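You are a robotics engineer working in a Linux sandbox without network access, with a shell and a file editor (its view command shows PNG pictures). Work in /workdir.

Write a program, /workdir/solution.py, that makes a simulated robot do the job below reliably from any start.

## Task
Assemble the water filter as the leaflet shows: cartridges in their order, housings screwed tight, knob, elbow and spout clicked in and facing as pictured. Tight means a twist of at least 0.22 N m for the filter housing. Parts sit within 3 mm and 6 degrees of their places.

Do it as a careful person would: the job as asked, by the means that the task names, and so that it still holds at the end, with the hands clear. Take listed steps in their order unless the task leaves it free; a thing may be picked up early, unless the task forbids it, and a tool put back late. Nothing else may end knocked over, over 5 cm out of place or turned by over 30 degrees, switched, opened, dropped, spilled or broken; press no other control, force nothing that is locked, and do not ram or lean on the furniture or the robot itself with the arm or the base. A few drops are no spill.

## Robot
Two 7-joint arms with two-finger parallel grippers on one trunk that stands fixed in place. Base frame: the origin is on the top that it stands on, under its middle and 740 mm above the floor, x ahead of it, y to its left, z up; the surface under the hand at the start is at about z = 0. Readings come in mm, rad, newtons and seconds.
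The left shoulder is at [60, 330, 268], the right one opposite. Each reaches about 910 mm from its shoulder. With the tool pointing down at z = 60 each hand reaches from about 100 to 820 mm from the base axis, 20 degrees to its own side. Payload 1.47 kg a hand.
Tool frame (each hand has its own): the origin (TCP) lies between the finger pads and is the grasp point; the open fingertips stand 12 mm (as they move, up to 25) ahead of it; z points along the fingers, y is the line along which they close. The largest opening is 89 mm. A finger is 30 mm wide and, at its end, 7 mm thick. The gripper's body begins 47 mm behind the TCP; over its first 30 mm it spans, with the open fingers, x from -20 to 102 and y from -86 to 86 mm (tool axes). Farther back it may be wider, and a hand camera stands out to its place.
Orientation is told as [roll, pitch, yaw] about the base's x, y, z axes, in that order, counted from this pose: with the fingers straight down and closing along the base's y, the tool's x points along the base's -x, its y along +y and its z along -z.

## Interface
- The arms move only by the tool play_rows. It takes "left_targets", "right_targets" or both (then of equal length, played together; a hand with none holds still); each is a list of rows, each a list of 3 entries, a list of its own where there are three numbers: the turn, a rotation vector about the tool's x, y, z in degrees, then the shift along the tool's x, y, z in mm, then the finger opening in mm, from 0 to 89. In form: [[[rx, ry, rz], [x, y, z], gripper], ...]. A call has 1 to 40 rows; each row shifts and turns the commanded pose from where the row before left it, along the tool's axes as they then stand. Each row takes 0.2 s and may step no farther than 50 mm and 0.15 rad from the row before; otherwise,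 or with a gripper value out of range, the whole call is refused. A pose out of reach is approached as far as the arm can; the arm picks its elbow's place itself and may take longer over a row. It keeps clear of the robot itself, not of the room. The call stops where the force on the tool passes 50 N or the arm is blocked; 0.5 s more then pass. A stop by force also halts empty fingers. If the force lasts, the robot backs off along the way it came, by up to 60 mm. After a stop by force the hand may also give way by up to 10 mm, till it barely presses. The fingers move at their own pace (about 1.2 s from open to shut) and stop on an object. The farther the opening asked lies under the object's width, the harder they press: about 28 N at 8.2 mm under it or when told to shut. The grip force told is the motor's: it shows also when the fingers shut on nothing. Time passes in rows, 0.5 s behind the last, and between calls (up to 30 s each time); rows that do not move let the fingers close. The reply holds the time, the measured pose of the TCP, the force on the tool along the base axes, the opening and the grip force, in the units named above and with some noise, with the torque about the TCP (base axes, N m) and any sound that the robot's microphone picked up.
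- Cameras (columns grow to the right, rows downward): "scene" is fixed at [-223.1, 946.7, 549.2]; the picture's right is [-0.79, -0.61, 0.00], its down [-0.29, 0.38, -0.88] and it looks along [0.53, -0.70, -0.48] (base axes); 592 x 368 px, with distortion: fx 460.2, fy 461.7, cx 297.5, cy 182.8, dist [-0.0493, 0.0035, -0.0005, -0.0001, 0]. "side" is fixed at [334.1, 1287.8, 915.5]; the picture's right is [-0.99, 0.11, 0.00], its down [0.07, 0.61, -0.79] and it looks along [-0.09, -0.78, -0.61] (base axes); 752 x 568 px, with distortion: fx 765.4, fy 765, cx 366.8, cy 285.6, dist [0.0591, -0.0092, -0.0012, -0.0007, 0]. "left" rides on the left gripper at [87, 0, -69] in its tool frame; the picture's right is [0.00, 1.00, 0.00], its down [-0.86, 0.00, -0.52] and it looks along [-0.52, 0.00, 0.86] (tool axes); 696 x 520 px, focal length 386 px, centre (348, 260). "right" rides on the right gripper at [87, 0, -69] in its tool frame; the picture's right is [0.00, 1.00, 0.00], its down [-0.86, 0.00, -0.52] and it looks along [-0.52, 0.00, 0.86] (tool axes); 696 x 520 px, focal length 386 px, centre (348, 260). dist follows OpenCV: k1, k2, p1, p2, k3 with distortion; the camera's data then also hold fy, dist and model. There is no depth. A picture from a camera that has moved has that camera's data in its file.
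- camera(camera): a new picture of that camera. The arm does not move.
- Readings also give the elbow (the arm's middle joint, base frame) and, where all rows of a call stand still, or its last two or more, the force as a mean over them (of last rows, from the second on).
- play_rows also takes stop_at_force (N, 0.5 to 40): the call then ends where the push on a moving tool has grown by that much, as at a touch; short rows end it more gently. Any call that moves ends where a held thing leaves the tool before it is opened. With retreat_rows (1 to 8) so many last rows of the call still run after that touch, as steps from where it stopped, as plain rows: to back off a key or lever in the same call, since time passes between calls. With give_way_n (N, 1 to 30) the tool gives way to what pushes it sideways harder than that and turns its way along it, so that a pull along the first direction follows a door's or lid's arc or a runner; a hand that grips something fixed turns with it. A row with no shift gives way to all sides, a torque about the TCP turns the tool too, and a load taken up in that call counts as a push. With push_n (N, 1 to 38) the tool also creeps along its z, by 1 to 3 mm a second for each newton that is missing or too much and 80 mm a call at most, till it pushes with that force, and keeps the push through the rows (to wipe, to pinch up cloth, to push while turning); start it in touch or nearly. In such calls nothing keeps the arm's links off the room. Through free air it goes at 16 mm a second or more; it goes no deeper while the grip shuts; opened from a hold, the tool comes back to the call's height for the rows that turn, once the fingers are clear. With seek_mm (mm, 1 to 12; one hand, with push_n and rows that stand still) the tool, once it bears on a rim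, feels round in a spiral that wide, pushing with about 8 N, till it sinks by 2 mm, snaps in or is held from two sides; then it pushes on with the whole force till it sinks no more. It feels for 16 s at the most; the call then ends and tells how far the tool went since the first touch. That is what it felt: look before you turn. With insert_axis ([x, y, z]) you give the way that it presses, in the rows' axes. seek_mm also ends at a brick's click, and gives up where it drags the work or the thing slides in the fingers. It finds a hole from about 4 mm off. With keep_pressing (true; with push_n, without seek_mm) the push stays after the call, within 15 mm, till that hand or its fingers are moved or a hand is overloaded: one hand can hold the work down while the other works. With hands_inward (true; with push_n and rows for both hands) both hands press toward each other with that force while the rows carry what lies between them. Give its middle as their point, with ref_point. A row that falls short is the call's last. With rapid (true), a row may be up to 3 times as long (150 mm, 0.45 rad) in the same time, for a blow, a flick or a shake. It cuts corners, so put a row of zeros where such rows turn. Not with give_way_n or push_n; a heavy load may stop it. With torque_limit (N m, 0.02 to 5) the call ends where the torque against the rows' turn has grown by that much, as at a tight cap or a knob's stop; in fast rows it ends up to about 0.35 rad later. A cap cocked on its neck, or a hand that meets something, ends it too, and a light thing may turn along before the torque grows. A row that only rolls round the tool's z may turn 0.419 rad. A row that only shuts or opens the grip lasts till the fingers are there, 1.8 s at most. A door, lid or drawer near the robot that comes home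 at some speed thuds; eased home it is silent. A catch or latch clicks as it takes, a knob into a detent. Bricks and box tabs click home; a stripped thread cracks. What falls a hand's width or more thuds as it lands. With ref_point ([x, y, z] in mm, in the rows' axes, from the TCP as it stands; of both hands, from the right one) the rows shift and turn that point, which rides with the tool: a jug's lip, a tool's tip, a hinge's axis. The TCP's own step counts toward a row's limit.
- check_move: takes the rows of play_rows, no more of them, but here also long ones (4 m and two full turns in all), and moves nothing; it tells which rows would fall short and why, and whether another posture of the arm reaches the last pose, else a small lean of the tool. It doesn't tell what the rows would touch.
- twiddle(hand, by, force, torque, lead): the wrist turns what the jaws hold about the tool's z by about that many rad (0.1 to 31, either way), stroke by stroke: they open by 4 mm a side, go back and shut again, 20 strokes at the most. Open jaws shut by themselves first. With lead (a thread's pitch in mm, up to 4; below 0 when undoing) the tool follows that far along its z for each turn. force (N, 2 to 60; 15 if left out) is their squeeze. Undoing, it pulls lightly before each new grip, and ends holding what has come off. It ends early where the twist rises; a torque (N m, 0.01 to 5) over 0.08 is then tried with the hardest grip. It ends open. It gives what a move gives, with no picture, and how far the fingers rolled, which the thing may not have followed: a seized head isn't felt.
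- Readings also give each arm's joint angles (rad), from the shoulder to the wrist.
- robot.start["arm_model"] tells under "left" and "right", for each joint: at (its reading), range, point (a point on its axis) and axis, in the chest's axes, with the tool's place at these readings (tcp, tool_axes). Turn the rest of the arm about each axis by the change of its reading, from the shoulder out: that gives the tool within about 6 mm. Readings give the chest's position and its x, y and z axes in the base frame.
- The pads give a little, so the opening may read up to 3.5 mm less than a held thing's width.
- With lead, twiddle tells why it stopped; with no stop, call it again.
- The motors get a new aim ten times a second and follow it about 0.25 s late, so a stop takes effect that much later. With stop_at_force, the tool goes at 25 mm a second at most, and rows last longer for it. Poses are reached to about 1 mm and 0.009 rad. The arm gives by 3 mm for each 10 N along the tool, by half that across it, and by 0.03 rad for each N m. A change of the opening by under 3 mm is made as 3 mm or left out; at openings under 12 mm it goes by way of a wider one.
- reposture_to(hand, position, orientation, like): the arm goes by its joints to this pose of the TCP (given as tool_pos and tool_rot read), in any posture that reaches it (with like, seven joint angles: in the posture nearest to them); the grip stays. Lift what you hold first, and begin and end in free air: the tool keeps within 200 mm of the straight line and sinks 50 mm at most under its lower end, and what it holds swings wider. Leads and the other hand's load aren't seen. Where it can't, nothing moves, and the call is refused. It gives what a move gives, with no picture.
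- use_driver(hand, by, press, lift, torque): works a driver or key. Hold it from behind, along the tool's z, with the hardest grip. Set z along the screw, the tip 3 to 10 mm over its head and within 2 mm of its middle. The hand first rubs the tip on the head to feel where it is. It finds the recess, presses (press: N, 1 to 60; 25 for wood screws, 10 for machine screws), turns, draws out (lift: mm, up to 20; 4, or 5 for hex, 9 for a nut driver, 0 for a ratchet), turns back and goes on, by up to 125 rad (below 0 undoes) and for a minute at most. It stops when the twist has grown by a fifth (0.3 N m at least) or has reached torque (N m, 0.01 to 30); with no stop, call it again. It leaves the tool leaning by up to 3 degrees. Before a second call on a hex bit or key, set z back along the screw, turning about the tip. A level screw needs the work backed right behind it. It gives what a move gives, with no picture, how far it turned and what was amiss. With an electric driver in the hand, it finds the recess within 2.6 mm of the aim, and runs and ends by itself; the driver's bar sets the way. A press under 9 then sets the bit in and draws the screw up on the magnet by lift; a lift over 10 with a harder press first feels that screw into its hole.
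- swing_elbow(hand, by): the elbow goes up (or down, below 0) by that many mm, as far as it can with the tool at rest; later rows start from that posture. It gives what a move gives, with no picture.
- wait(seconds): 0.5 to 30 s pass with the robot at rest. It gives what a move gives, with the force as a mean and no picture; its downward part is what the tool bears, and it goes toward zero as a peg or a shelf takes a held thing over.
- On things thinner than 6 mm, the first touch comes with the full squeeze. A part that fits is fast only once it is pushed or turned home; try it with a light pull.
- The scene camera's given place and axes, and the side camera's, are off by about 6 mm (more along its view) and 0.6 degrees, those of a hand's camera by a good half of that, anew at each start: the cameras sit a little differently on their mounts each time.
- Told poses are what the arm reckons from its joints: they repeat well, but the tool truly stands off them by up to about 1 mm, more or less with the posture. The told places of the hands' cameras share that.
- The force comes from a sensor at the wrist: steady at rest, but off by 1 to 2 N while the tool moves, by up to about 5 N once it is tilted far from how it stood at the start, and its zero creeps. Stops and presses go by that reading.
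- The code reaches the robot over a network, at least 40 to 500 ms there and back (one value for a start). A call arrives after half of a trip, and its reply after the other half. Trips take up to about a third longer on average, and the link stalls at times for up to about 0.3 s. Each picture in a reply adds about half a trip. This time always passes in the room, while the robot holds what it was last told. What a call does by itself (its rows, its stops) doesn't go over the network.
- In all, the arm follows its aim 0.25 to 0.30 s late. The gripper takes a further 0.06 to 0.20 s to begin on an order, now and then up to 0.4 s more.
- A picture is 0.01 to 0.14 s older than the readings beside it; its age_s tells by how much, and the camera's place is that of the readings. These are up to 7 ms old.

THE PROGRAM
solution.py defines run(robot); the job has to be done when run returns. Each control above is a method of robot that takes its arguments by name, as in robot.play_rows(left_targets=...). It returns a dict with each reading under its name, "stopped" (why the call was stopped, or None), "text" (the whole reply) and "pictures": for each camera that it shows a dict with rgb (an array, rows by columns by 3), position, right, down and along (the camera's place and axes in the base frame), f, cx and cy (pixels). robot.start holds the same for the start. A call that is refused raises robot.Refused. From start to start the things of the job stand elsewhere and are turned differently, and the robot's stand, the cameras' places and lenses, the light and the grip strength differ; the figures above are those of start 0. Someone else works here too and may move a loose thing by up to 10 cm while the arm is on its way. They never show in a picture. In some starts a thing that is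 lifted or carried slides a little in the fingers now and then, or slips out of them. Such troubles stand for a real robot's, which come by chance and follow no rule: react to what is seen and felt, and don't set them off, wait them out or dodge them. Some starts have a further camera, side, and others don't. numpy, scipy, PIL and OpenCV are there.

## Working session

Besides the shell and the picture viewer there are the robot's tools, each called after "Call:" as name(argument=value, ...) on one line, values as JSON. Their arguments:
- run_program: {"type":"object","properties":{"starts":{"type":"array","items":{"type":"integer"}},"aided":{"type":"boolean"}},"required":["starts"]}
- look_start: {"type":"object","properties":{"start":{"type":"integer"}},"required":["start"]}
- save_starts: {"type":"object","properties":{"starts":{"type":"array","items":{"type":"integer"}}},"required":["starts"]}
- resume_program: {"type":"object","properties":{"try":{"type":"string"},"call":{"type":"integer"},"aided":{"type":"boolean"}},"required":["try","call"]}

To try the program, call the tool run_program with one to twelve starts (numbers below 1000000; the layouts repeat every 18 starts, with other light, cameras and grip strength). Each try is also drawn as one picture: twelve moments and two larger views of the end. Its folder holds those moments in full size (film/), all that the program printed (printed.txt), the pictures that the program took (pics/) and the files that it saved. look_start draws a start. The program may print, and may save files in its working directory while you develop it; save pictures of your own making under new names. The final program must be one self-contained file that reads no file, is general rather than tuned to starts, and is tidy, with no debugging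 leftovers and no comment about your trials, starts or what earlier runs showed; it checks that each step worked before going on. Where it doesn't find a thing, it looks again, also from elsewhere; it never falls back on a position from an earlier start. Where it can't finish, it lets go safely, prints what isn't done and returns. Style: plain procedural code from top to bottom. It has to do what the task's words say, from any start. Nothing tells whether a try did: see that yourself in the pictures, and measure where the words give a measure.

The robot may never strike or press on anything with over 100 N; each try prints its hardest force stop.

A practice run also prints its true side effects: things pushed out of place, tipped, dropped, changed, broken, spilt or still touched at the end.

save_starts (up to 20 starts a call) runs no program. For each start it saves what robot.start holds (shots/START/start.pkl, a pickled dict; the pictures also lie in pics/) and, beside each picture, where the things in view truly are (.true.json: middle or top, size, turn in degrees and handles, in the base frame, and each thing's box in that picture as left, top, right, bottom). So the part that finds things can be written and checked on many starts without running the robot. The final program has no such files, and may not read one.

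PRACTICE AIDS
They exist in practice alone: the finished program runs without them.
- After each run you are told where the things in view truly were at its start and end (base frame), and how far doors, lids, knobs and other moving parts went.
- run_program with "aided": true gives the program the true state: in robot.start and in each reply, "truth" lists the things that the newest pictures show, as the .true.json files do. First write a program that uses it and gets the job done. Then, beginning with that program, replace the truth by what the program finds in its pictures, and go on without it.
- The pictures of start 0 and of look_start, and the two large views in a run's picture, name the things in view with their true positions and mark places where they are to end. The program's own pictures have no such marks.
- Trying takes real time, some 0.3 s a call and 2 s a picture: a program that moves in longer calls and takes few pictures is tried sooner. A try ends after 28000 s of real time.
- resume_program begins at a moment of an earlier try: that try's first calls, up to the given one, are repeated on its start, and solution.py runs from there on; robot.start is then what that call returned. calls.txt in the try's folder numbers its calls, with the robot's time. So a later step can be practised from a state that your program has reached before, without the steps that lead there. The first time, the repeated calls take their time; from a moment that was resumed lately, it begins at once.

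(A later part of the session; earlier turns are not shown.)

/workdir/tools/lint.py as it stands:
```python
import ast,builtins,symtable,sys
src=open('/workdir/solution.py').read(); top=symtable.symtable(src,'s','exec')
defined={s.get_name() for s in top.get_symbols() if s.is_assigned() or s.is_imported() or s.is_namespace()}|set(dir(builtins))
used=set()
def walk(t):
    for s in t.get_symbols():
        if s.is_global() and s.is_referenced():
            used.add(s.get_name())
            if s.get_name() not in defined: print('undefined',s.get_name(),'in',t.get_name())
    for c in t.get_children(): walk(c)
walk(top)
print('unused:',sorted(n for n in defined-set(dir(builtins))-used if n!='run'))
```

```bash
cd /workdir && cat src/i_plan* src/j_work*
```

```text
# ---------------------------------------------------------------- planning grips and moves

# Where a part may be taken: the grip's middle, the line along which the fingers close, the width there,
# how far the fingertips should reach past that middle, and what it costs to choose this grip.
CARTRIDGE_GRIPS = [((0, 0, 68), Y, 31.6, 13, 0)]
GRIPS = {
    "ring": [((0, 21, 2.4), Y, 10.3, 2.4, 0)],
    "white cartridge": CARTRIDGE_GRIPS, "black cartridge": CARTRIDGE_GRIPS, "orange cartridge": CARTRIDGE_GRIPS,
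    "cap": [((0, 0, 6.5), Y, 39.2, 5, 0)],
    "housing": [((0, 0, 84), Y, 51.2, 14, 0), ((0, 0, 55), Y, 50, 12, 2), ((0, 0, 25), Y, 50, 12, 4)],
    "knob": [((0, 0, 12), Y, 25.8, 8, 0)],
    "cup": [((0, 0, 15), Y, 44, 7, 0)],
    "elbow": [grip for side in (1, -1) for grip in (((8.7, 0, 16), side * X, 34.6, 9, 0), ((4, 0, 16), side * Y, 17, 10, 1),
                                                    ((0, 0, 6.45), side * Z, 40.1, 7, 3))],
    "spout": [grip for side in (1, -1) for grip in (((8, 0, 138), side * Y, 10.2, 16, 0), ((0, 0, 75), side * X, 10.2, 4, 2))]}
# The level on a part that the fingers have to stay above when it is put in its place.
LIP = {"cup": 6, "elbow": 1.5, "white cartridge": 20, "black cartridge": 20, "orange cartridge": 20}
PAD_OFFSETS = np.array(list(product(np.arange(-12, 12.1, 1.5), np.arange(2, 17, 0.5))))


def lowest(kind, T):
    return bounds(placed(SHAPES[kind], T))[0][2]


def alike(kind, T):
    """The poses in which a round part looks the same as in this one, the first with its y level."""
    if kind in FACING:
        return [T]
    level = np.cross(Z, T[:3, 2]) if abs(T[2, 2]) < 0.9999 else Y
    T = pose(np.c_[np.cross(unit(level), T[:3, 2]), unit(level), T[:3, 2]], T[:3, 3])
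    ends = [T] + [T @ pose(INVERTED, 2 * middle(kind))] * (kind == "ring" or "cartridge" in kind)
    return [end @ pose(spin(Z, roll)) for end in ends for roll in range(0, 360, 15)]


def turned_round(T, about):
    return [pose(spin(Z, yaw), about) @ pose(None, -np.asarray(about)) @ T for yaw in range(0, 360, 15)]


def grip_in(kind, grip, turn, floors):
    """The tool's pose in the part's axes for this grip and turn, with the fingers' corners above each floor.

    A floor is (its upward direction in the part's axes, its level). Also gives what the grip lacks; None if there is none.
    """
    centre, _, width, depth, cost = grip
    tips = centre + np.c_[-PAD_OFFSETS[:, 0], 0 * PAD_OFFSETS[:, 0], PAD_OFFSETS[:, 1]] @ turn.T
    lack = cost + (PAD_OFFSETS[:, 0] / 12) ** 2 + 3 * (1 - PAD_OFFSETS[:, 1] / depth) ** 2
    for up, level in floors if kind != "ring" else ():
        lack[tips @ up - 15 * abs(turn[:, 0] @ up) - (width / 2 + 12) * abs(turn[:, 1] @ up) < level + 1.3] = np.inf
    best = lack.argmin()
    return (pose(turn, tips[best] - fingertip(width) * turn[:, 2]), lack[best]) if np.isfinite(lack[best]) else None


def way_at(kind, T, in_hand, rise):
    """The tool's poses for a part resting in this pose: drawn back, gripping, and with the part lifted clear."""
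    tool = T @ inverse(in_hand)
    return [shifted(tool, 120 * unit(0.6 * Z - tool[:3, 2])), tool, shifted(tool, rise * Z)]


def rise_from(part, T):
    """How far the part has to go up from this pose to be above all that stands near."""
    near = [bounds([solid])[1][2] for solid in other_solids(part, np.inf) if np.linalg.norm((solid[0] - T)[:2, 3]) < 110]
    return max(45, max([CRUISE_HEIGHT + 10] + [top + 30 for top in near]) - lowest(part["kind"], T))


def best_way(hand, part, poses, in_hand, gap, taking, rise):
    """Of these poses of the part, the one where the hand can best take or leave it: (cost, joints, way, pose) or None."""
    kind, balls = part["kind"], hand_balls(gap)
    back, tool, _ = way_at(kind, poses[0], in_hand, rise)
    for share in (0, 0.2, 0.4):
        if (distance_to(apply(tool + share * (back - tool), balls[:, :3]), placed(SHAPES[kind], poses[0])) < balls[:, 3] - 1).any():
            return None
    ways = [way_at(kind, T, in_hand, rise)[::1 if taking else -1] for T in poses]
    found = reach(hand, ways, balls, part)
    return found and (found[0], found[1], ways[found[2]], poses[found[2]])


def wide_for(kind, width):
    """How wide the fingers are opened to come down round a part."""
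    return 22 if kind == "ring" else width + 13


def loose_for(kind, width):
    """How wide they are opened to let it go."""
    return 14 if kind == "ring" else width + 10


def plan_move(part, targets, lean=100, lip=0):
    """The best way to take a part and leave it in one of these poses, which all stand alike; None if there is none.

    The hand may lean by so many degrees there, and its fingers stay above the lip, a level on the part.
    """
    kind, sources = part["kind"], alike(part["kind"], part["pose"])
    floor, options = lowest(kind, part["pose"]), []
    for grip, angle in product(GRIPS[kind], range(-180, 180, 15)):
        ahead = spin(grip[1], angle) @ (X if grip[1][2] else -Z)
        turn = np.c_[np.cross(grip[1], ahead), grip[1], ahead]
        level = [T for T in sources if abs(T[2, :3] @ grip[1]) < 0.2 and T[2, :3] @ ahead < 0.1]
        level = [T for T in level if abs(T[2, :3] @ ahead - min(T[2, :3] @ ahead for T in level)) < 0.15]
        leans = [np.degrees(np.arccos(np.clip(-T[2, :3] @ ahead, -1, 1))) for T in level[:1] + targets[:1]]
        if level and leans[1] < lean + 2 and abs(targets[0][2, :3] @ grip[1]) < 0.2 and (kind != "ring" or leans[0] < 25):
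            found = grip_in(kind, grip, turn, [(level[0][2, :3], floor - level[0][2, 3]),
                                               (targets[0][2, :3], lip or lowest(kind, targets[0]) - targets[0][2, 3])])
            if found:
                options.append((found[1] + sum((angle / 45) ** 2 for angle in leans) / 2 + leans[1] / 15 * (lean < 60),
                                grip[2], inverse(found[0]), level))
    best, rises = None, [rise_from(part, T) for T in (part["pose"], targets[0])]
    for number, (cost, width, in_hand, level) in enumerate(sorted(options, key=lambda option: option[0])):
        for hand in HANDS:
            total = cost + 0.5 * (not is_parked(other_hand(hand)))
            if best and (total + 1.5 > best["cost"] or number > best["number"] + 3):
                continue
            take = best_way(hand, part, level, in_hand, wide_for(kind, width), True, rises[0])
            leave = take and best_way(hand, part, targets, in_hand, loose_for(kind, width), False, rises[1])
            if leave and (best is None or total + take[0] + leave[0] < best["cost"]):
                best = {"cost": total + take[0] + leave[0], "number": best["number"] if best else number, "hand": hand,
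                        "width": width, "in_hand": in_hand, "take": take, "leave": leave, "end": "table"}
    return best


def free_spots(part, away_from=()):
    """Places on the table with room all round, the roomiest and nearest first."""
    base = world["base"]["pose"][:2, 3]
    spots = lattice(np.r_[90, base[1] - 520], np.r_[base[0] + 300, base[1] + 520], 20).reshape(-1, 2)
    for place, distance in [(place, 170) for place in away_from] + [(place, 95) for place in world["rack"]]:
        spots = spots[np.linalg.norm(spots - place[:2], axis=1) > distance]
    solids = world["fixed"] + [solid for other in world["parts"] if other is not part for solid in solids_of(other)]
    room = np.min([np.minimum(distance_to(points, solids, 110.0), clutter_distance(points))
                   for points in (np.c_[spots, np.full(len(spots), z)] for z in (10, 90))], 0)
    here = centre_of(part)[:2] if part["pose"] is not None else base
    cost = np.linalg.norm(spots - here, axis=1) / 12 + np.linalg.norm(spots - base, axis=1) / 20 - room
    cost += world["chance"].uniform(0, 15, len(spots))
    chosen = []
    for k in np.argsort(cost):
        if room[k] > (60 if part["kind"] in ("housing", "spout") else 42) and all(np.linalg.norm(spots[k] - spot) > 90 for spot in chosen):
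            chosen.append(spots[k])
    return chosen[:8]


def resting_at(kind, turn, spot):
    """The poses of a part that rests on this spot of the table like this, at any yaw."""
    T = pose(turn, np.r_[spot, 0] - turn @ middle(kind) * [1, 1, 0])
    T = shifted(T, -lowest(kind, T) * Z)
    return turned_round(T, np.r_[spot, 0])


def lies_under(part):
    """The loose parts that lie on this one or lean over it."""
    return [other for other in world["parts"] if other is not part and other["pose"] is not None and other["seat"] is None
            and any(overlaps(part["kind"], shifted(part["pose"], up * Z), solids_of(other)) for up in (6, 12, 25, 50))
            and centre_of(other)[2] > centre_of(part)[2]]


# ---------------------------------------------------------------- taking and leaving parts

# For each part, heights over its seat: where it may first touch, and where it rests before it is pressed, screwed or
# dropped home; and how far the hand may lean as it puts the part there.
CARTRIDGE_FIT = (27, 0, 45)
FITS = {"ring": (21, 19, 0), "white cartridge": CARTRIDGE_FIT, "black cartridge": CARTRIDGE_FIT,
        "orange cartridge": CARTRIDGE_FIT, "cap": (7, 0, 30), "housing": (87, 10, 0), "knob": (11, 1.5, 15),
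        "cup": (6, 0, 30), "elbow": (14.5, 1.5, 100), "spout": (15, 1, 15)}
FEELERS = [np.zeros(3)] + [spin(Z, 360 * k / count + 30) @ X * radius for radius, count in ((0.8, 6), (1.6, 10)) for k in range(count)]
THREAD_PITCH = 3
TIGHT = 0.33


def tilt_between(T, other):
    return np.degrees(np.arccos(np.clip(T[:3, 2] @ other[:3, 2], -1, 1)))


def look_again(part, views):
    """Brings a loose part's pose up to date from close pictures, or marks it as lost."""
    kind, was, others = part["kind"], part["pose"], other_solids(part)
    askew = 3 < tilt_between(was, np.eye(4)) % 90 < 87
    T, sure, _ = confirm(views, kind, was, [3, 3, 2, 4, 4, 5] if askew else [3, 3, 0.5, 0.7, 0.7, 5], others)
    note("look_again", kind, sure, apply(T - was, middle(kind)), tilt_between(T, was))
    if sure < 0.5:
        here = centre_of(part)[:2]
        found = find(views, kind, here - 130, here + 130, others, 1, [was])
        if found and found[0][0] > max(sure + 0.1, 0.42):
            sure, T = found[0]
            part["pose"] = T
            raise Trouble(f"the {kind} has moved")
    if sure < 0.3:
        lose(part, centre_of(part))
        raise Trouble(f"the {kind} is not where it was")
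    part["pose"] = T


def check_load(hand):
    part = bot["held"][hand]
    if part and opening(hand) < 0.8 * part["width"] - 2.5 + 0.1 * part["width"] * (part["width"] > 30):
        bot["held"][hand] = None
        lose(part, tool_pose(hand)[:3, 3])
        raise Trouble(f"the {part['kind']} slipped out of the {hand} hand")


def take(part, plan):
    """Looks at the part from just above it, comes down round it, grips it and lifts it clear."""
    hand, kind, width = plan["hand"], part["kind"], plan["width"]
    _, q, way, part["pose"] = plan["take"]
    if not bring(hand, q, way[0]):
        raise Trouble(f"the {hand} arm has no clear way to the {kind}")
    set_grip(hand, wide_for(kind, width))
    look_again(part, [snap(hand)])
    back, tool, lifted = way_at(kind, part["pose"], plan["in_hand"], way[2][2, 3] - way[1][2, 3])
    if tool_gap([back, (back + tool) / 2, tool], hand_balls(wide_for(kind, width)), part) < -1:
        raise Trouble(f"there is no room round the {kind}")
    move(hand, back)
    near = tool + (back - tool) * 0.06
    blocked = move(hand, near, 5, touch=5)
    if not blocked and kind == "ring":
        move(hand, shifted(tool, -2.5 * Z), 0.8, touch=2)
    elif blocked or move(hand, tool, 2, touch=4) and np.linalg.norm((tool_pose(hand) - tool)[:3, 3]) > 2.5:
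        move(hand, back)
        raise Trouble(f"the fingers met something on their way to the {kind}")
    set_grip(hand, width - 10 if width > 22 else 0)
    note("grip", kind, opening(hand), (tool_pose(hand) - tool)[:3, 3])
    if abs(opening(hand) - width + 0.7) > 3:
        set_grip(hand, wide_for(kind, width))
        move(hand, back)
        raise Trouble(f"the fingers did not close on the {kind}")
    in_hand = shifted(plan["in_hand"], (inverse(tool_pose(hand)) @ tool)[:3, 3] * [1, 0, 1])
    part.update(home=plan["take"], pose=None, in_hand=in_hand, width=width)
    bot["held"][hand] = part
    nudge(hand, 18 * Z, 5)
    move(hand, lifted, 15)
    check_load(hand)


def measure_load(hand, view):
    """Finds how the part sits in the hand, for it may have slid or tipped between the fingers. Tells whether it shows."""
    part = bot["held"][hand]
    pinch = view["tool"] @ pose(None, (fingertip(part["width"]) - 8) * Z)
    was = view["tool"] @ part["in_hand"]
    T, sure, _ = confirm([view], part["kind"], was, [1, 0.4, 0.4, 0.5, 0.6, 1], about=pinch, widths=(2, 1, 0.6, 0.4))
    first = sure
    for tip, drop in product((0, 9, -9, 18, -18, 27, -27, 36, -36), (0, 5, 10, 15)):
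        start = shifted(pinch @ pose(spin(Y, tip)) @ inverse(pinch) @ was, -drop * Z)
        other, other_sure, _ = confirm([view], part["kind"], start, [3, 0.5, 3, 1.5, 6, 2], about=pinch, widths=(4, 2, 1, 0.6, 0.4))
        if other_sure > max(sure, first + 0.07):
            T, sure = other, other_sure
        if sure > 0.55:
            break
    change = inverse(pinch) @ T @ inverse(was) @ pinch
    note("in hand", part["kind"], first, sure, change[:3, 3], np.degrees(Rotation.from_matrix(change[:3, :3]).as_rotvec()))
    if sure > 0.3:
        part["in_hand"] = inverse(view["tool"]) @ T
    return sure > 0.3


def tool_for(hand, T):
    """The tool's pose that brings the held part into this pose. A round part may be turned in any way about its axis."""
    part = bot["held"][hand]
    tool = T @ inverse(part["in_hand"])
    if part["kind"] not in FACING and abs(T[2, 2]) > 0.9:
        tool = pose(spin(Z, heading(bot["aim"][hand][:3, 1]) - heading(tool[:3, 1])), T[:3, 3]) @ pose(None, -T[:3, 3]) @ tool
    return tool


def has_room(hand, tool):
    part = bot["held"][hand]
    return (tool_gap([tool], hand_balls(loose_for(part["kind"], part["width"])), part) > -2
            and follow(hand, joints(hand), tool)[1][0])


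def carry(hand, leg):
    if not bring(hand, leg[1], leg[2][0]):
        raise Trouble(f"the {hand} arm has no clear way with the {bot['held'][hand]['kind']}")
    check_load(hand)


def let_go(hand, T):
    """Opens the fingers round a part that now rests in this pose, and draws back."""
    part = bot["held"][hand]
    set_grip(hand, loose_for(part["kind"], part["width"]))
    part["pose"], bot["held"][hand] = T, None
    play(hand, still(2))
    back = unit(0.6 * Z - bot["aim"][hand][:3, 2])
    nudge(hand, 30 * back, 6)
    nudge(hand, 90 * back)


def put_down(hand, leg):
    """Sets the held part down on the table, or back where it came from, feeling for the touch."""
    part, (_, _, way, T) = bot["held"][hand], leg
    carry(hand, leg)
    measure_load(hand, snap(hand))
    tool = tool_for(hand, T)
    if not has_room(hand, tool):
        tool = way[1]
    move(hand, pose(tool[:3, :3], [*tool[:2, 3], bot["aim"][hand][2, 3]]))
    if part["kind"] in FACING and T[2, 2] > 0.9:
        if not move(hand, shifted(tool, 20 * Z), 5, touch=5):
            feel_in(hand, tool, 18, 3)
    elif not move(hand, shifted(tool, 8 * Z), 5, touch=4):
        move(hand, shifted(tool, -12 * Z), 1, touch=2.5)
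    check_load(hand)
    note("put down", part["kind"], (tool_pose(hand) - tool)[:3, 3])
    let_go(hand, tool_pose(hand) @ part["in_hand"])


def feel_in(hand, tool, height, slack):
    """Lowers the held part from this height over the pose till it rests, feeling round where it sticks at a rim."""
    for count, off in enumerate(FEELERS):
        move(hand, shifted(tool, off + height * Z), 3)
        note("  over", (tool_pose(hand) - shifted(tool, off + height * Z))[:3, 3])
        move(hand, shifted(tool, off - 4 * Z), 1.2, touch=3)
        check_load(hand)
        left = tool_pose(hand)[2, 3] - tool[2, 3]
        note("  felt", count, off, left, (tool_pose(hand) - tool)[:3, 3])
        if left < slack:
            return True
        height = left + 2.5
    return False


def put_on_base(hand, leg):
    """Carries the held part over its place, aims by a picture of both, and lowers it till it rests. Gives its pose."""
    part, base = bot["held"][hand], world["base"]
    kind, (entry, rest, _) = part["kind"], FITS[part["kind"]]
    on_base = inverse(base["pose"]) @ leg[3]
    carry(hand, leg)
    for height in (entry - rest + 12, entry - rest + 3):
        view = snap(hand)
        check_load(hand)
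        if not measure_load(hand, view):
            raise Trouble(f"it does not show how the {kind} sits in the hand")
        refit_base([view])
        T = base["pose"] @ on_base
        if kind == "cap":
            T = pose(T[:3, :3], cartridge_top([view], T) - 6.4 * Z)
        tool = tool_for(hand, T)
        note("aim", kind, (T - leg[3])[:3, 3], (tool - leg[2][1])[:3, 3])
        if not has_room(hand, tool):
            raise Trouble(f"the {kind} has slid too far in the fingers")
        move(hand, pose(tool[:3, :3], [*tool[:2, 3], max(bot["aim"][hand][2, 3], tool[2, 3] + height)]))
        if move(hand, shifted(tool, height * Z), 5, touch=4):
            raise Trouble(f"the {kind} met something over its place")
    if not feel_in(hand, tool, height, 2.5):
        raise Trouble(f"the {kind} does not go in")
    return T


def cartridge_top(views, T):
    """The middle of the top of the cartridge under this pose."""
    part = min((part for part in world["parts"] if "cartridge" in part["kind"] and part["seat"] is not None),
               key=lambda part: np.linalg.norm((part["pose"] - T)[:2, 3]))
    others = other_solids(part) + held_solids()
    fit, sure, _ = confirm(views, part["kind"], part["pose"], [0.4, 0.4, 0.3, 1, 1, 0.1], others, part["pose"], (2, 1, 0.6, 0.4))
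    note("cartridge top", sure, apply(fit - part["pose"], 85.4 * Z))
    return apply(fit if sure > 0.25 else part["pose"], 85.4 * Z)


def click_in(hand):
    """Presses the held part straight down, harder and harder, till it clicks."""
    for force in (17, 23, 30):
        play(hand, still(4), push_n=force, insert_axis=(-bot["aim"][hand][2, :3]).tolist())
        note("  press", force, tool_pose(hand)[:3, 3], bot["reading"][hand + "_ft_force"], bot["reading"]["text"].split("\n")[-2:])
        bot["aim"][hand] = tool_pose(hand)
        if heard("snap", "click"):
            return True
    return False


def screw_on(hand, seat):
    """Takes a new grip on the housing, square to its neck, and turns it till it is tight."""
    set_grip(hand, 62)
    height = seat[2, 3] + FITS["housing"][1] + 70 + fingertip(51)
    move(hand, pose(tool_turn(heading(-bot["aim"][hand][:3, 0])), [*seat[:2, 3], height]), 3)
    for attempt in range(3):
        bot["reading"] = bot["robot"].twiddle(hand=hand, by=22, force=20, torque=TIGHT, lead=THREAD_PITCH)
        bot["aim"][hand], bot["grip"][hand] = tool_pose(hand), opening(hand)
        note("  twiddle", tool_pose(hand)[:3, 3], bot["reading"]["text"].split("\n")[-3:])
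        if "rose to the torque" in bot["reading"]["text"]:
            return True
    return False


def is_seated(part, seat, views):
    """Whether the pictures show the part in its seat. Its pose becomes what they show."""
    kind = part["kind"]
    refit_base(views)
    T = world["base"]["pose"] @ seat
    fit, sure, _ = confirm(views, kind, T, [1, 1, 2, 2, 2, 4], other_solids(part), widths=(3, 1.5, 0.8, 0.5))
    off = apply(fit - T, middle(kind))
    turned = np.degrees(np.arccos(np.clip(fit[:3, 0] @ T[:3, 0], -1, 1))) if kind in FACING else 0
    note("seated?", kind, sure, off, tilt_between(fit, T), turned)
    good = sure > 0.35 and np.linalg.norm(off) < 2.3 and max(tilt_between(fit, T), turned) < 4.5
    part["pose"] = T if good else fit
    return good
```

```bash
cd /workdir && cat src/k_main*; ls src dev* tools runs 2>/dev/null; cat tools/dev.sh tools/build.sh tools/lg.sh tools/st.py
```

```text
# ---------------------------------------------------------------- the job

def seat_at(place, height, facing=0):
    return pose(spin(Z, facing), [*place, height])


# The leaflet's steps in their order, each with its parts and their poses on the base.
STEPS = [[("ring", seat_at(neck, PLATE)) for neck in NECKS],
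         [(colour + " cartridge", seat_at(neck, PLATE)) for colour, neck in zip(("white", "black", "orange"), NECKS)],
         [("cap", seat_at(neck, 111)) for neck in NECKS],
         [("housing", seat_at(neck, 36)) for neck in NECKS],
         [("knob", seat_at(SHAFT, 38)), ("cup", seat_at(DRIP_RING, PLATE))],
         [("elbow", seat_at(INLET, 48, 90)), ("spout", seat_at(OUTLET, 34, 180))]]


def plan_fitting(part, seat, any_facing=False):
    """The move that puts a part in its seat, or only sets it into its socket facing any way."""
    kind = part["kind"]
    T = shifted(world["base"]["pose"] @ seat, FITS[kind][1] * Z)
    targets = turned_round(T, T[:3, 3]) if any_facing or kind not in FACING else [T]
    plan = plan_move(part, targets, 100 if any_facing else FITS[kind][2], LIP.get(kind, 0))
    return plan and {**plan, "end": "socket" if any_facing else "seat"}


def best_with_sequel(part, plans, plan_sequel):
    """Of these moves, the one that costs least together with what has to follow it."""
    was, options = part["pose"], []
    for plan in filter(None, plans):
        part["pose"] = plan["leave"][3]
        sequel = plan_sequel()
        part["pose"] = was
        if sequel:
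            options.append({**plan, "cost": plan["cost"] + sequel["cost"]})
    return min(options, key=lambda option: option["cost"], default=None)


def plan_standing(part, seat, spots):
    """A move that stands the part up, in its socket or on one of these spots, so that the next one can fit it."""
    if part["kind"] in FACING:
        plans = [plan_fitting(part, seat, any_facing=True)]
    else:
        plans = [plan_move(part, resting_at(part["kind"], UPRIGHT, spot)) for spot in spots]
    return best_with_sequel(part, plans, lambda: plan_fitting(part, seat))


def plan_laying(part, seat, spots):
    """A move that lays the part on its side on one of these spots, turned so that it can be stood up from there."""
    turns = [spin(X, 90), spin(X, -90)] if part["kind"] in FACING else [ROLLED] * (part["kind"] != "ring")
    for spot, turn in product(spots, turns):
        plans = [plan_move(part, [T]) for T in resting_at(part["kind"], turn, spot)[::2]]
        plan = best_with_sequel(part, plans, lambda: plan_fitting(part, seat) or plan_standing(part, seat, [spot]))
        if plan:
            return plan
    return None


def plan_clearing(part, away_from):
    """A move that takes a part out of the way, to rest as it does now."""
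    turn = max(rests(part["kind"]), key=lambda rest: rest[2] @ part["pose"][2, :3])
    spots = [] if part["kind"] in FACING and turn[2, 2] > 0.5 else free_spots(part, away_from)
    return next(filter(None, (plan_move(part, resting_at(part["kind"], turn, spot)) for spot in spots)), None)


def carry_out(part, seat, plan):
    """Takes the part and leaves it as planned. In its seat, it is made fast and checked."""
    hand, kind = plan["hand"], part["kind"]
    part["moves"] += 1
    take(part, plan)
    if plan["end"] == "table":
        return put_down(hand, plan["leave"])
    T = put_on_base(hand, plan["leave"])
    if plan["end"] == "socket":
        return let_go(hand, T)
    fast = True
    if kind == "housing":
        fast = screw_on(hand, world["base"]["pose"] @ seat)
    elif kind in ("knob", "elbow", "spout"):
        fast = click_in(hand)
    let_go(hand, T)
    set_grip(hand, 89)
    if not is_seated(part, seat, [snap(hand)]) or not fast:
        raise Trouble(f"the {kind} is not home")
    part["seat"] = seat


def loose_parts():
    return [part for part in world["parts"] if part["seat"] is None and part["pose"] is not None]


def clear_away(part, places):
    plan = plan_clearing(part, places)
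    if plan:
        carry_out(part, None, plan)
    return bool(plan)


def find_missing(kind):
    """Looks for a part that is not in sight: under the parts that stand raised, and all over the table."""
    part = next(part for part in world["parts"] if part["kind"] == kind and part["seat"] is None)
    for other in loose_parts():
        place = centre_of(other)
        if lowest(other["kind"], other["pose"]) > 4 and other["kind"] not in ("ring", "spout") and clear_away(other, [place]):
            part["last"] = place[:2]
            break
    if not search(part):
        raise Trouble(f"no {kind} is to be seen")


def advance(kind, seat):
    """Makes the next move that brings such a part nearer to this seat. Tells whether there was one."""
    if all(part["kind"] != kind for part in loose_parts()):
        find_missing(kind)
    free = [part for part in loose_parts() if part["kind"] == kind and not lies_under(part)]
    for planner in (lambda part: plan_fitting(part, seat), lambda part: plan_standing(part, seat, free_spots(part)),
                    lambda part: plan_laying(part, seat, free_spots(part)[:4])):
        options = [(plan["cost"], k, plan) for k, plan in enumerate(map(planner, free)) if plan]
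        if options:
            _, k, plan = min(options)
            carry_out(free[k], seat, plan)
            return True
    return False


def make_room(kind, seat):
    """Where no hand can get at a part or its seat, looks how much room there really is, or moves a neighbour."""
    ours = [part for part in loose_parts() if part["kind"] == kind]
    for part in ours:
        if not part.get("looked round") and clutter_distance(centre_of(part)[None] + 70 * Z)[0] < 90:
            part["looked round"] = True
            return look_round(centre_of(part))
    places = [centre_of(part) for part in ours] + [apply(world["base"]["pose"], seat[:3, 3])]
    others = [(min(np.linalg.norm((centre_of(other) - place)[:2]) for place in places), other)
              for other in loose_parts() if other["kind"] != kind]
    for distance, other in sorted(others, key=lambda near: near[0] + 60 * near[1]["moves"]):
        if distance < 150 and clear_away(other, places):
            return
    raise Trouble(f"no hand can get at the {kind}")


def open_seats(step):
    return [(kind, seat) for kind, seat in step if all(part["seat"] is not seat for part in world["parts"])]


def catch_up():
    """Finds the base again if it has left its place, and the parts that got lost."""
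    if world.pop("base in doubt", False):
        move_base(look_for_base()[0])
    for part in world["parts"]:
        if part["pose"] is None and part["last"] is not None and not search(part):
            part["last"] = None


def recover():
    """Gets the hands free and up after a trouble: what is still held goes back to where it came from."""
    for hand in HANDS:
        try:
            check_load(hand)
        except Trouble as trouble:
            print(trouble)
        try:
            part = bot["held"][hand]
            bot["aim"][hand] = tool_pose(hand)
            balls = riding_balls(hand)
            low = (apply(tool_pose(hand), balls[:, :3])[:, 2] - balls[:, 3]).min()
            if low < 150:
                nudge(hand, (150 - low) * Z, 8)
            if part:
                put_down(hand, part["home"])
        except Trouble as trouble:
            print(trouble)


def do_step(step):
    """Works at one of the leaflet's steps till it is done or too much has gone wrong. Tells whether it is done."""
    troubles = 0
    for move_number in range(30):
        if not open_seats(step) or troubles > 9:
            break
        world["unrest"] = 0.6 * troubles
        try:
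            catch_up()
            if not any(advance(kind, seat) for kind, seat in open_seats(step)):
                make_room(*open_seats(step)[0])
        except Trouble as trouble:
            print(trouble)
            troubles += 1
            recover()
    return not open_seats(step)


def run(robot):
    begin(robot)
    survey()
    for step in STEPS:
        if not do_step(step):
            break
    for hand in HANDS:
        park(hand)
    left = [kind for step in STEPS for kind, _ in open_seats(step)]
    print("Not in place: " + ", ".join(left) if left else "The water filter is assembled.")
dev:
data1.py
e1.py
e10.py
e2.py
e3.py
e4.py
e5.py
e6.py
e7.py
e8.py
e9.py
kin0.py
lib0.py
lib1.py
probe1.py
rec.py
run1.py
swing.py

runs:
002_start0
003_start0
004_start0
005_start0
006_start0
007_start0
008_start0
008_start1
008_start18
008_start2
009_start0
010_start0
010_start18
010_start36
010_start54
011_start0
011_start18
011_start36
012_start0
012_start7
013_start0
013_start7
014_start0
014_start18
014_start36
015_start10
015_start14
015_start15
015_start2
015_start3
015_start4
015_start5
015_start7
015_start8
015_start9
016_start0
017_start0
018_start0
019_start0
020_start0
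020_start15
020_start9
021_start0
021_start15
021_start5
021_start9

src:
a_head.py
b_arm.py
c_move.py
d_look.py
e_fit.py
f_parts.py
g_find.py
h_survey.py
i_plan.py
j_work.py
k_main.py

tools:
arm.py
arm2.py
build.sh
col.py
col2.py
common.py
dev.sh
ds.py
fitbase.py
gam.py
geo.py
gt.py
last.sh
leaf.py
lg.sh
lint.py
log.sh
pics.py
pl.sh
rect.py
sheet.py
st.py
t1.py
t10.py
t11.py
t12.py
t13.py
t14.py
t2.py
t3.py
t4.py
t5.py
t6.py
t7.py
t8.py
t9.py
#!/bin/sh
# dev.sh [devfile [run call]]
cd /workdir; cat dev/rec.py dev/${1:-run1}.py > /tmp/d.py
[ -n "$2" ] && sed -i "s/^RESUME = None/RESUME = ('$2', $3)/" /tmp/d.py
tools/build.sh /tmp/d.py; python tools/lint.py
#!/bin/sh
# build.sh [dev file]: joins the pieces into solution.py
cd /workdir
cat src/[a-z]_*.py $1 > solution.py
#!/bin/sh
# lg.sh run from to [grep -v pattern]
grep -v '^ *$' /workdir/runs/$1/printed.txt | awk -v a=$2 -v b=$3 '{ if ($1 ~ /^#[0-9]+$/) n=substr($1,2)+0; if (n>=a && n<=b) print }' | grep -Ev "${4:-found|  over}" | sed 's/^\(#[0-9]*\) t[0-9]*/\1/' | cut -c1-${W:-190}
exec(open('/workdir/tools/ds.py').read())
def note(*a): print(*a)
def loadstate(f):
    S=pickle.load(open(f,'rb')); fresh(); world.update(S['world']); bot.update(S['bot'])
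    for p in world['parts']:
        for step in STEPS:
            for k,seat in step:
                if p['seat'] is not None and k==p['kind'] and np.allclose(p['seat'],seat): p['seat']=seat
    world.setdefault('rack',[])
```

```bash
cd /workdir && cat dev/rec.py dev/run1.py tools/ds.py tools/pics.py; ls runs/021_start15 | head -50
```

```text
# ================================================================ dev only
import pickle, time, sys
np.set_printoptions(precision=1, suppress=True, linewidth=200)
LOG = {"views": [], "truth": []}
_snap = snap
class Spy:
    def __init__(s, r): s.r = r; s.n = 0; s.start = r.start; s.Refused = r.Refused; s.truth = r.start.get("truth", [])
    def __getattr__(s, k):
        f = getattr(s.r, k)
        def g(**kw):
            try: out = f(**kw)
            except s.r.Refused as e:
                if k != 'reposture_to': print('  REFUSED', k, str(e)[:200])
                raise
            s.n += 1
            if k == 'camera': s.truth = out.get("truth", [])
            return out
        return g
def snap(hand):
    v = _snap(hand)
    v["call"] = bot["robot"].n
    LOG["views"].append({**{k: x for k, x in v.items() if k != "rgb"}, "truth": bot["robot"].truth, "tag": LOG.get("tag")})
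    pickle.dump(LOG, open("log.pkl", "wb"))
    return v

def fmt(a):
    if isinstance(a, np.ndarray): return "[" + " ".join("%.1f" % x for x in a.ravel()) + "]"
    if isinstance(a, (float, np.floating)): return "%.2f" % a
    return str(a)
def note(*a): print("#%d t%.0f" % (bot["robot"].n, bot["reading"]["time_s"]), *map(fmt, a))
def dump(name):
    pickle.dump({"world": {k: v for k, v in world.items() if k not in ("templates",)},
                 "bot": {k: v for k, v in bot.items() if k not in ("robot", "reading")}}, open(name, "wb"))
_carry_out = carry_out
def carry_out(part, seat, plan):
    w, l = plan["take"][2][1], plan["leave"][2][1]
    LOG["tag"] = part["kind"]
    dump("state_%d.pkl" % bot["robot"].n) if DUMP else 0
    note("== MOVE", part["kind"], plan["hand"], plan["end"], plan["cost"], "lean %.0f>%.0f" % tuple(np.degrees(np.arccos(np.clip(-x[2, 2], -1, 1))) for x in (w, l)),
         centre_of(part), "->", plan["leave"][3][:3, 3])
    return _carry_out(part, seat, plan)
_survey = survey
def survey():
    LOG["tag"] = "survey"
    _survey()
    for p in world["parts"]: note("found", p["kind"], None if p["pose"] is None else centre_of(p))
DUMP = True
RESUME = None
if RESUME:
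    def begin(robot):
        S = pickle.load(open("/workdir/runs/%s/state_%d.pkl" % RESUME, "rb"))
        world.update(S["world"], templates={}); bot.update(S["bot"], robot=robot, reading=robot.start); robot.n = RESUME[1]
        world.setdefault("rack", [])
        for p in world["parts"]:
            for step in STEPS:
                for k, seat in step:
                    if p["seat"] is not None and k == p["kind"] and np.allclose(p["seat"][:2, 3], seat[:2, 3]): p["seat"] = seat
        play("left", still())
    def survey(): pass
_run = run
def run(robot):
    try:
        _run(Spy(robot))
    except Exception:
        import traceback; traceback.print_exc(file=sys.stdout)
    note("END")
    print(" " * 3000)
import sys,glob,pickle,time,os,json
import numpy as np
np.set_printoptions(precision=2,suppress=True,linewidth=200)
for f in sorted(glob.glob('/workdir/src/[a-z]_*.py')): exec(compile(open(f).read(),f,'exec'))
def loadrun(d):
    L=pickle.load(open(d+'/log.pkl','rb'))
    files=sorted(f for f in glob.glob(d+'/pics/*.png') if not os.path.basename(f).startswith('000_'))
    by={int(os.path.basename(f).split('_')[0]):f for f in files}
    for k,v in enumerate(L['views']):
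        f=files[k] if len(files)==len(L['views']) else by[v['call']]
        v['rgb']=cv2.imread(f)[:,:,::-1].copy(); v['file']=f
    return L
TPL={}
def fresh():
    bot.update(held={h:None for h in HANDS},grip={h:89 for h in HANDS},cast={},mount={h:np.eye(4) for h in HANDS},shoulder={'left':np.array([60,330,267.9]),'right':np.array([60,-330,267.9])},
      reading={'left_joint angles':PARKED,'right_joint angles':PARKED,'left_finger_gap':89,'right_finger_gap':89})
    world.clear(); world.update(parts=[],templates=TPL,chance=np.random.default_rng(0),unrest=0,fixed=stand_solids(),walls=np.array([[-400.0,-560],[680,560]]))
def gam(i,g=0.65): return (255*(np.clip(i,0,255)/255.)**g).astype(np.uint8)
def sheet(ims,cols,out='view/a.png',scale=1):
    h=max(i.shape[0] for i in ims); w=max(i.shape[1] for i in ims)
    ims=[np.pad(i if i.ndim==3 else np.dstack([i]*3),((0,h-i.shape[0]),(0,w-i.shape[1]),(0,0))) for i in ims]
    ims+=[ims[0]*0]*(-len(ims)%cols)
    S=np.vstack([np.hstack(ims[i:i+cols]) for i in range(0,len(ims),cols)])
    if scale!=1: S=cv2.resize(S,None,fx=scale,fy=scale,interpolation=cv2.INTER_AREA if scale<1 else cv2.INTER_CUBIC)
    cv2.imwrite('/workdir/'+out,S[:,:,::-1])
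RUNS=['/workdir/runs/013_start0']+sorted(glob.glob('/workdir/runs/015_start*'),key=lambda s:int(s.split('start')[-1]))
def truth0(L):
    T={}
    for v in L['views']:
        if v['tag'] in('survey','cal'):
            for t in v['truth']: T[(t['name'],tuple(np.round(np.array(t['centre'])/4)))]=t
    out=[]
    for t in T.values():
        if not any(o['name']==t['name'] and np.linalg.norm(np.subtract(o['centre'],t['centre']))<5 for o in out): out.append(t)
    return out
def draw(v,solids,T,others=(),box=None,scale=2,width=1.5,im=None,col=None):
    C=inverse(camera_pose(v))@T
    P,pl,ac,st=find_edges(v,solids,C,others,width); uv=pixels(v,apply(C,P))
    if im is None:
        im=gam(v['rgb']); im=np.where(clear_of_robot(v)[...,None],im,im//2+np.array([0,40,40],np.uint8)).astype(np.uint8)
        im=cv2.resize(im,None,fx=scale,fy=scale,interpolation=cv2.INTER_CUBIC)
    for q,p,s in zip(uv,pl,st):
        good=np.linalg.norm(q-p)<0.9 and s>0.025
        cv2.circle(im,tuple((((q+.5)*scale-.5)*16).astype(int).tolist()),12,col or((0,255,0) if good else (255,0,0)),-1,cv2.LINE_AA,4)
    if box:
        c=(uv.mean(0) if len(uv) else pixels(v,C[:3,3]))*scale; im=cv2.getRectSubPix(im,(box,box),(float(c[0]),float(c[1])))
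    return im
KIND={'sealing ring':'ring','sediment cartridge':'white cartridge','carbon cartridge':'black cartridge','mineral cartridge':'orange cartridge','cartridge cap':'cap','filter housing':'housing','drip cup':'cup','inlet elbow':'elbow','filter spout':'spout','filter base':'base'}
def tposes(t):
    k=KIND[t['name']]; c=np.array(t['centre'],float); y=t['yaw']; z0=t['foot_top_z'][0]
    if k=='base': return [pose(spin(Z,y+90),[*c[:2],0])]
    if k=='spout': R=spin(Z,y-90); return [pose(R,[*(c-30*R[:,0])[:2],10])]
    if k=='elbow':
        out=[]
        for s in (1,-1):
          for f in (0,180):
            x=spin(Z,y+f)@X; z=s*np.cross(Z,x); R=np.c_[x,np.cross(z,x),z]; out.append(pose(R,c+[0,0,.3]-R@[8.75,0,6.25]))
        return out
    if t['tilt']>60:
        R=spin(Z,y)@spin(Y,90); return [pose(R,[*(c-R[:,2]*t['size'][2]/2)[:2],{'housing':25.5}.get(k,15.6)])]
    return [pose(None,[*c[:2],11 if k=='ring' else 0])]
def setcal(d):
    x,B=pickle.load(open('/workdir/view/cal.pkl','rb'))[d]
    for k,h in enumerate(HANDS): bot['mount'][h]=small_move(x[6*k:6*k+6])
    return B
# pics.py run call,call,... [cols] [scale]
import sys,glob,cv2,numpy as np,os
d='/workdir/runs/'+sys.argv[1]; fs={int(os.path.basename(f).split('_')[0]):f for f in glob.glob(d+'/pics/*.png')}
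import pickle
L=pickle.load(open(d+'/log.pkl','rb')); files=sorted(f for f in fs.values() if not os.path.basename(f).startswith('000_'))
calls=[v['call'] for v in L['views']]
ims=[]
for c in map(int,sys.argv[2].split(',')):
    k=max(i for i,x in enumerate(calls) if x<=c); im=cv2.imread(files[k]); im=(255*(im/255.)**0.75).astype(np.uint8)
    cv2.putText(im,str(calls[k]),(5,25),0,0.9,(0,255,255),2); ims.append(im)
cols=int(sys.argv[3]) if len(sys.argv)>3 else 3; sc=float(sys.argv[4]) if len(sys.argv)>4 else 0.65
ims+=[ims[0]*0]*(-len(ims)%cols)
S=np.vstack([np.hstack(ims[i:i+cols]) for i in range(0,len(ims),cols)])
cv2.imwrite('/workdir/view/a.png',cv2.resize(S,None,fx=sc,fy=sc,interpolation=cv2.INTER_AREA))
calls.txt
film
film.png
log.pkl
pics
printed.txt
solution.py
state_103.pkl
state_128.pkl
state_153.pkl
state_178.pkl
state_202.pkl
state_226.pkl
state_250.pkl
state_274.pkl
state_299.pkl
state_322.pkl
state_352.pkl
state_378.pkl
state_384.pkl
state_386.pkl
state_415.pkl
state_438.pkl
state_468.pkl
state_498.pkl
state_524.pkl
state_553.pkl
state_626.pkl
state_687.pkl
state_744.pkl
state_757.pkl
state_76.pkl
state_775.pkl
state_834.pkl
state_888.pkl
```

```bash
cd /workdir && W=220 tools/lg.sh 021_start15 500 700 | head -120
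```

```text
#502 look_again cup 0.85 [-0.6 -0.4 0.2] 0.59
#506 grip cup 43.90 [-0.1 0.5 -0.0]
#511 in hand cup 0.83 0.83 [0.6 0.1 -0.0] [-0.1 -0.2 -0.0]
#511 aim cup [-0.2 -0.6 -0.1] [0.1 -0.2 -0.1]
#514 in hand cup 0.79 0.79 [-0.2 -0.1 -0.6] [0.0 -0.1 -0.0]
#514 aim cup [0.4 -0.6 -0.0] [0.6 -0.3 -0.6]
#518   felt 0 [0.0 0.0 0.0] 1.02 [-0.3 -0.6 1.0]
#524 seated? cup 0.86 [0.0 -0.6 0.4] 1.78 0
#524 == MOVE elbow left socket 11.74 lean 15>75 [548.6 -25.0 8.4] -> [262.4 487.6 49.6]
#528 look_again elbow 0.77 [-0.6 0.0 -0.0] 0.14
#532 grip elbow 34.60 [-0.8 0.7 -0.8]
#536 refused [-0.1 0.1 0.7 1.7 0.3 0.8 -0.2] [-1.0 -0.2 0.9 0.7 0.3 1.6 -1.4]
#537 refused [-0.5 -0.1 0.8 1.2 0.3 1.2 -0.8] [-1.0 -0.2 0.9 0.7 0.3 1.6 -1.4]
#542 in hand elbow 0.55 0.64 [-0.1 0.0 0.0] [1.3 1.0 -0.3]
#542 aim elbow [0.0 0.1 0.0] [0.5 -0.7 1.3]
#545 in hand elbow 0.65 0.65 [0.1 0.2 0.1] [0.1 -0.2 -0.2]
#545 aim elbow [-0.3 0.2 0.0] [0.3 -0.5 1.1]
#549   felt 0 [0.0 0.0 0.0] 0.08 [-0.0 -0.2 0.1]
#553 == MOVE elbow left seat 5.62 lean 2>2 [253.3 488.1 56.0] -> [262.1 487.6 49.6]
#556 look_again elbow 0.78 [-0.4 0.0 -0.1] 3.19
#560 grip elbow 34.60 [-0.0 0.1 0.2]
#564 in hand elbow 0.52 0.77 [-1.3 -0.0 1.6] [-1.4 -0.8 -0.2]
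#564 aim elbow [0.4 1.2 -0.1] [1.6 0.7 1.6]
#567 in hand elbow 0.71 0.71 [-0.1 0.4 -0.1] [-0.1 0.1 -0.1]
#567 aim elbow [0.1 0.8 -0.1] [1.5 0.7 1.5]
#571   felt 0 [0.0 0.0 0.0] 9.53 [-0.7 0.3 9.5]
#573   felt 1 [0.7 0.4 0.0] 11.23 [0.2 1.4 11.2]
#575   felt 2 [0.0 0.8 0.0] 10.53 [-0.9 1.3 10.5]
#577   felt 3 [-0.7 0.4 0.0] 10.73 [-1.6 1.3 10.7]
#579   felt 4 [-0.7 -0.4 0.0] 9.83 [-1.3 0.4 9.8]
#581   felt 5 [-0.0 -0.8 0.0] 8.83 [-1.0 -0.4 8.8]
#583   felt 6 [0.7 -0.4 0.0] 10.43 [-0.1 0.5 10.4]
#585   felt 7 [1.4 0.8 0.0] 11.53 [1.1 2.1 11.5]
#587   felt 8 [0.7 1.5 0.0] 11.43 [0.5 2.2 11.4]
#589   felt 9 [-0.3 1.6 0.0] 11.43 [-0.5 3.2 11.4]
#591   felt 10 [-1.2 1.1 0.0] 11.43 [-1.8 2.2 11.4]
#593   felt 11 [-1.6 0.2 0.0] 10.53 [-2.3 0.8 10.5]
#595   felt 12 [-1.4 -0.8 0.0] 8.93 [-1.6 -0.2 8.9]
#597   felt 13 [-0.7 -1.5 0.0] 8.63 [-1.1 -0.4 8.6]
#599   felt 14 [0.3 -1.6 0.0] 10.03 [-0.2 -0.4 10.0]
#601   felt 15 [1.2 -1.1 0.0] 10.93 [1.2 -0.2 10.9]
#603   felt 16 [1.6 -0.2 0.0] 11.63 [0.8 1.1 11.6]
the elbow does not go in
#606 in hand elbow 0.57 0.57 [0.1 -0.9 0.0] [0.1 -0.2 -0.1]
#610   felt 0 [0.0 0.0 0.0] 8.91 [-0.4 -0.4 8.9]
#612   felt 1 [0.7 0.4 0.0] 8.81 [0.0 -0.3 8.8]
#614   felt 2 [0.0 0.8 0.0] 9.91 [-0.6 0.8 9.9]
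#616   felt 3 [-0.7 0.4 0.0] 9.21 [-1.1 -0.4 9.2]
#618   felt 4 [-0.7 -0.4 0.0] 9.71 [-1.5 -0.6 9.7]
#620   felt 5 [-0.0 -0.8 0.0] 4.01 [-0.8 -1.0 4.0]
#622   felt 6 [0.7 -0.4 0.0] -1.49 [-0.3 -0.8 -1.5]
#622 put down elbow [-0.3 -0.8 -1.5]
#626 == MOVE elbow left seat 5.14 lean 0>4 [253.2 487.3 54.5] -> [262.3 487.9 49.5]
#629 look_again elbow 0.86 [0.2 1.1 -0.1] 0.10
#633 grip elbow 34.60 [-0.0 -0.1 0.0]
#637 in hand elbow 0.59 0.66 [-1.6 -0.1 0.2] [0.3 -0.7 -0.8]
#637 aim elbow [-0.4 3.0 -0.4] [1.0 3.0 -0.4]
#640 in hand elbow 0.73 0.73 [-0.1 0.2 0.0] [0.1 0.0 0.0]
#640 aim elbow [-0.9 3.5 -0.6] [0.6 3.8 -0.7]
#644   felt 0 [0.0 0.0 0.0] 11.98 [-0.4 -0.6 12.0]
#646   felt 1 [0.7 0.4 0.0] 11.88 [0.0 0.1 11.9]
#648   felt 2 [0.0 0.8 0.0] 12.08 [-0.6 -0.1 12.1]
#650   felt 3 [-0.7 0.4 0.0] 11.98 [-1.4 -0.0 12.0]
#652   felt 4 [-0.7 -0.4 0.0] 11.68 [-1.6 -1.2 11.7]
#654   felt 5 [-0.0 -0.8 0.0] 11.48 [-1.1 -1.4 11.5]
#656   felt 6 [0.7 -0.4 0.0] 11.28 [-0.1 -1.5 11.3]
#658   felt 7 [1.4 0.8 0.0] 11.78 [0.9 0.3 11.8]
#660   felt 8 [0.7 1.5 0.0] 11.98 [0.4 1.1 12.0]
#662   felt 9 [-0.3 1.6 0.0] 11.78 [-1.2 1.1 11.8]
#664   felt 10 [-1.2 1.1 0.0] 11.88 [-2.0 0.7 11.9]
#666   felt 11 [-1.6 0.2 0.0] 11.78 [-2.0 -0.5 11.8]
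#668   felt 12 [-1.4 -0.8 0.0] 11.28 [-1.7 -1.6 11.3]
#670   felt 13 [-0.7 -1.5 0.0] 10.18 [-1.7 -2.7 10.2]
#672   felt 14 [0.3 -1.6 0.0] 8.78 [-0.8 -3.1 8.8]
#674   felt 15 [1.2 -1.1 0.0] 11.48 [1.1 -2.1 11.5]
#676   felt 16 [1.6 -0.2 0.0] 11.78 [1.3 -1.1 11.8]
the elbow does not go in
#679 in hand elbow 0.54 0.54 [0.6 -0.4 0.1] [0.1 -0.1 -0.2]
#683   felt 0 [0.0 0.0 0.0] -0.48 [-0.3 -0.5 -0.5]
#683 put down elbow [-0.3 -0.5 -0.5]
#687 == MOVE elbow left seat 5.81 lean 1>7 [252.9 486.6 54.0] -> [261.6 489.5 49.2]
#690 look_again elbow 0.80 [0.5 0.7 -0.0] 0.09
#694 grip elbow 34.60 [0.1 -0.7 -0.2]
#698 in hand elbow 0.67 0.67 [-0.8 0.2 -0.2] [0.1 -0.1 -0.4]
#698 aim elbow [-2.7 9.9 -1.2] [-2.5 10.8 -2.3]
```

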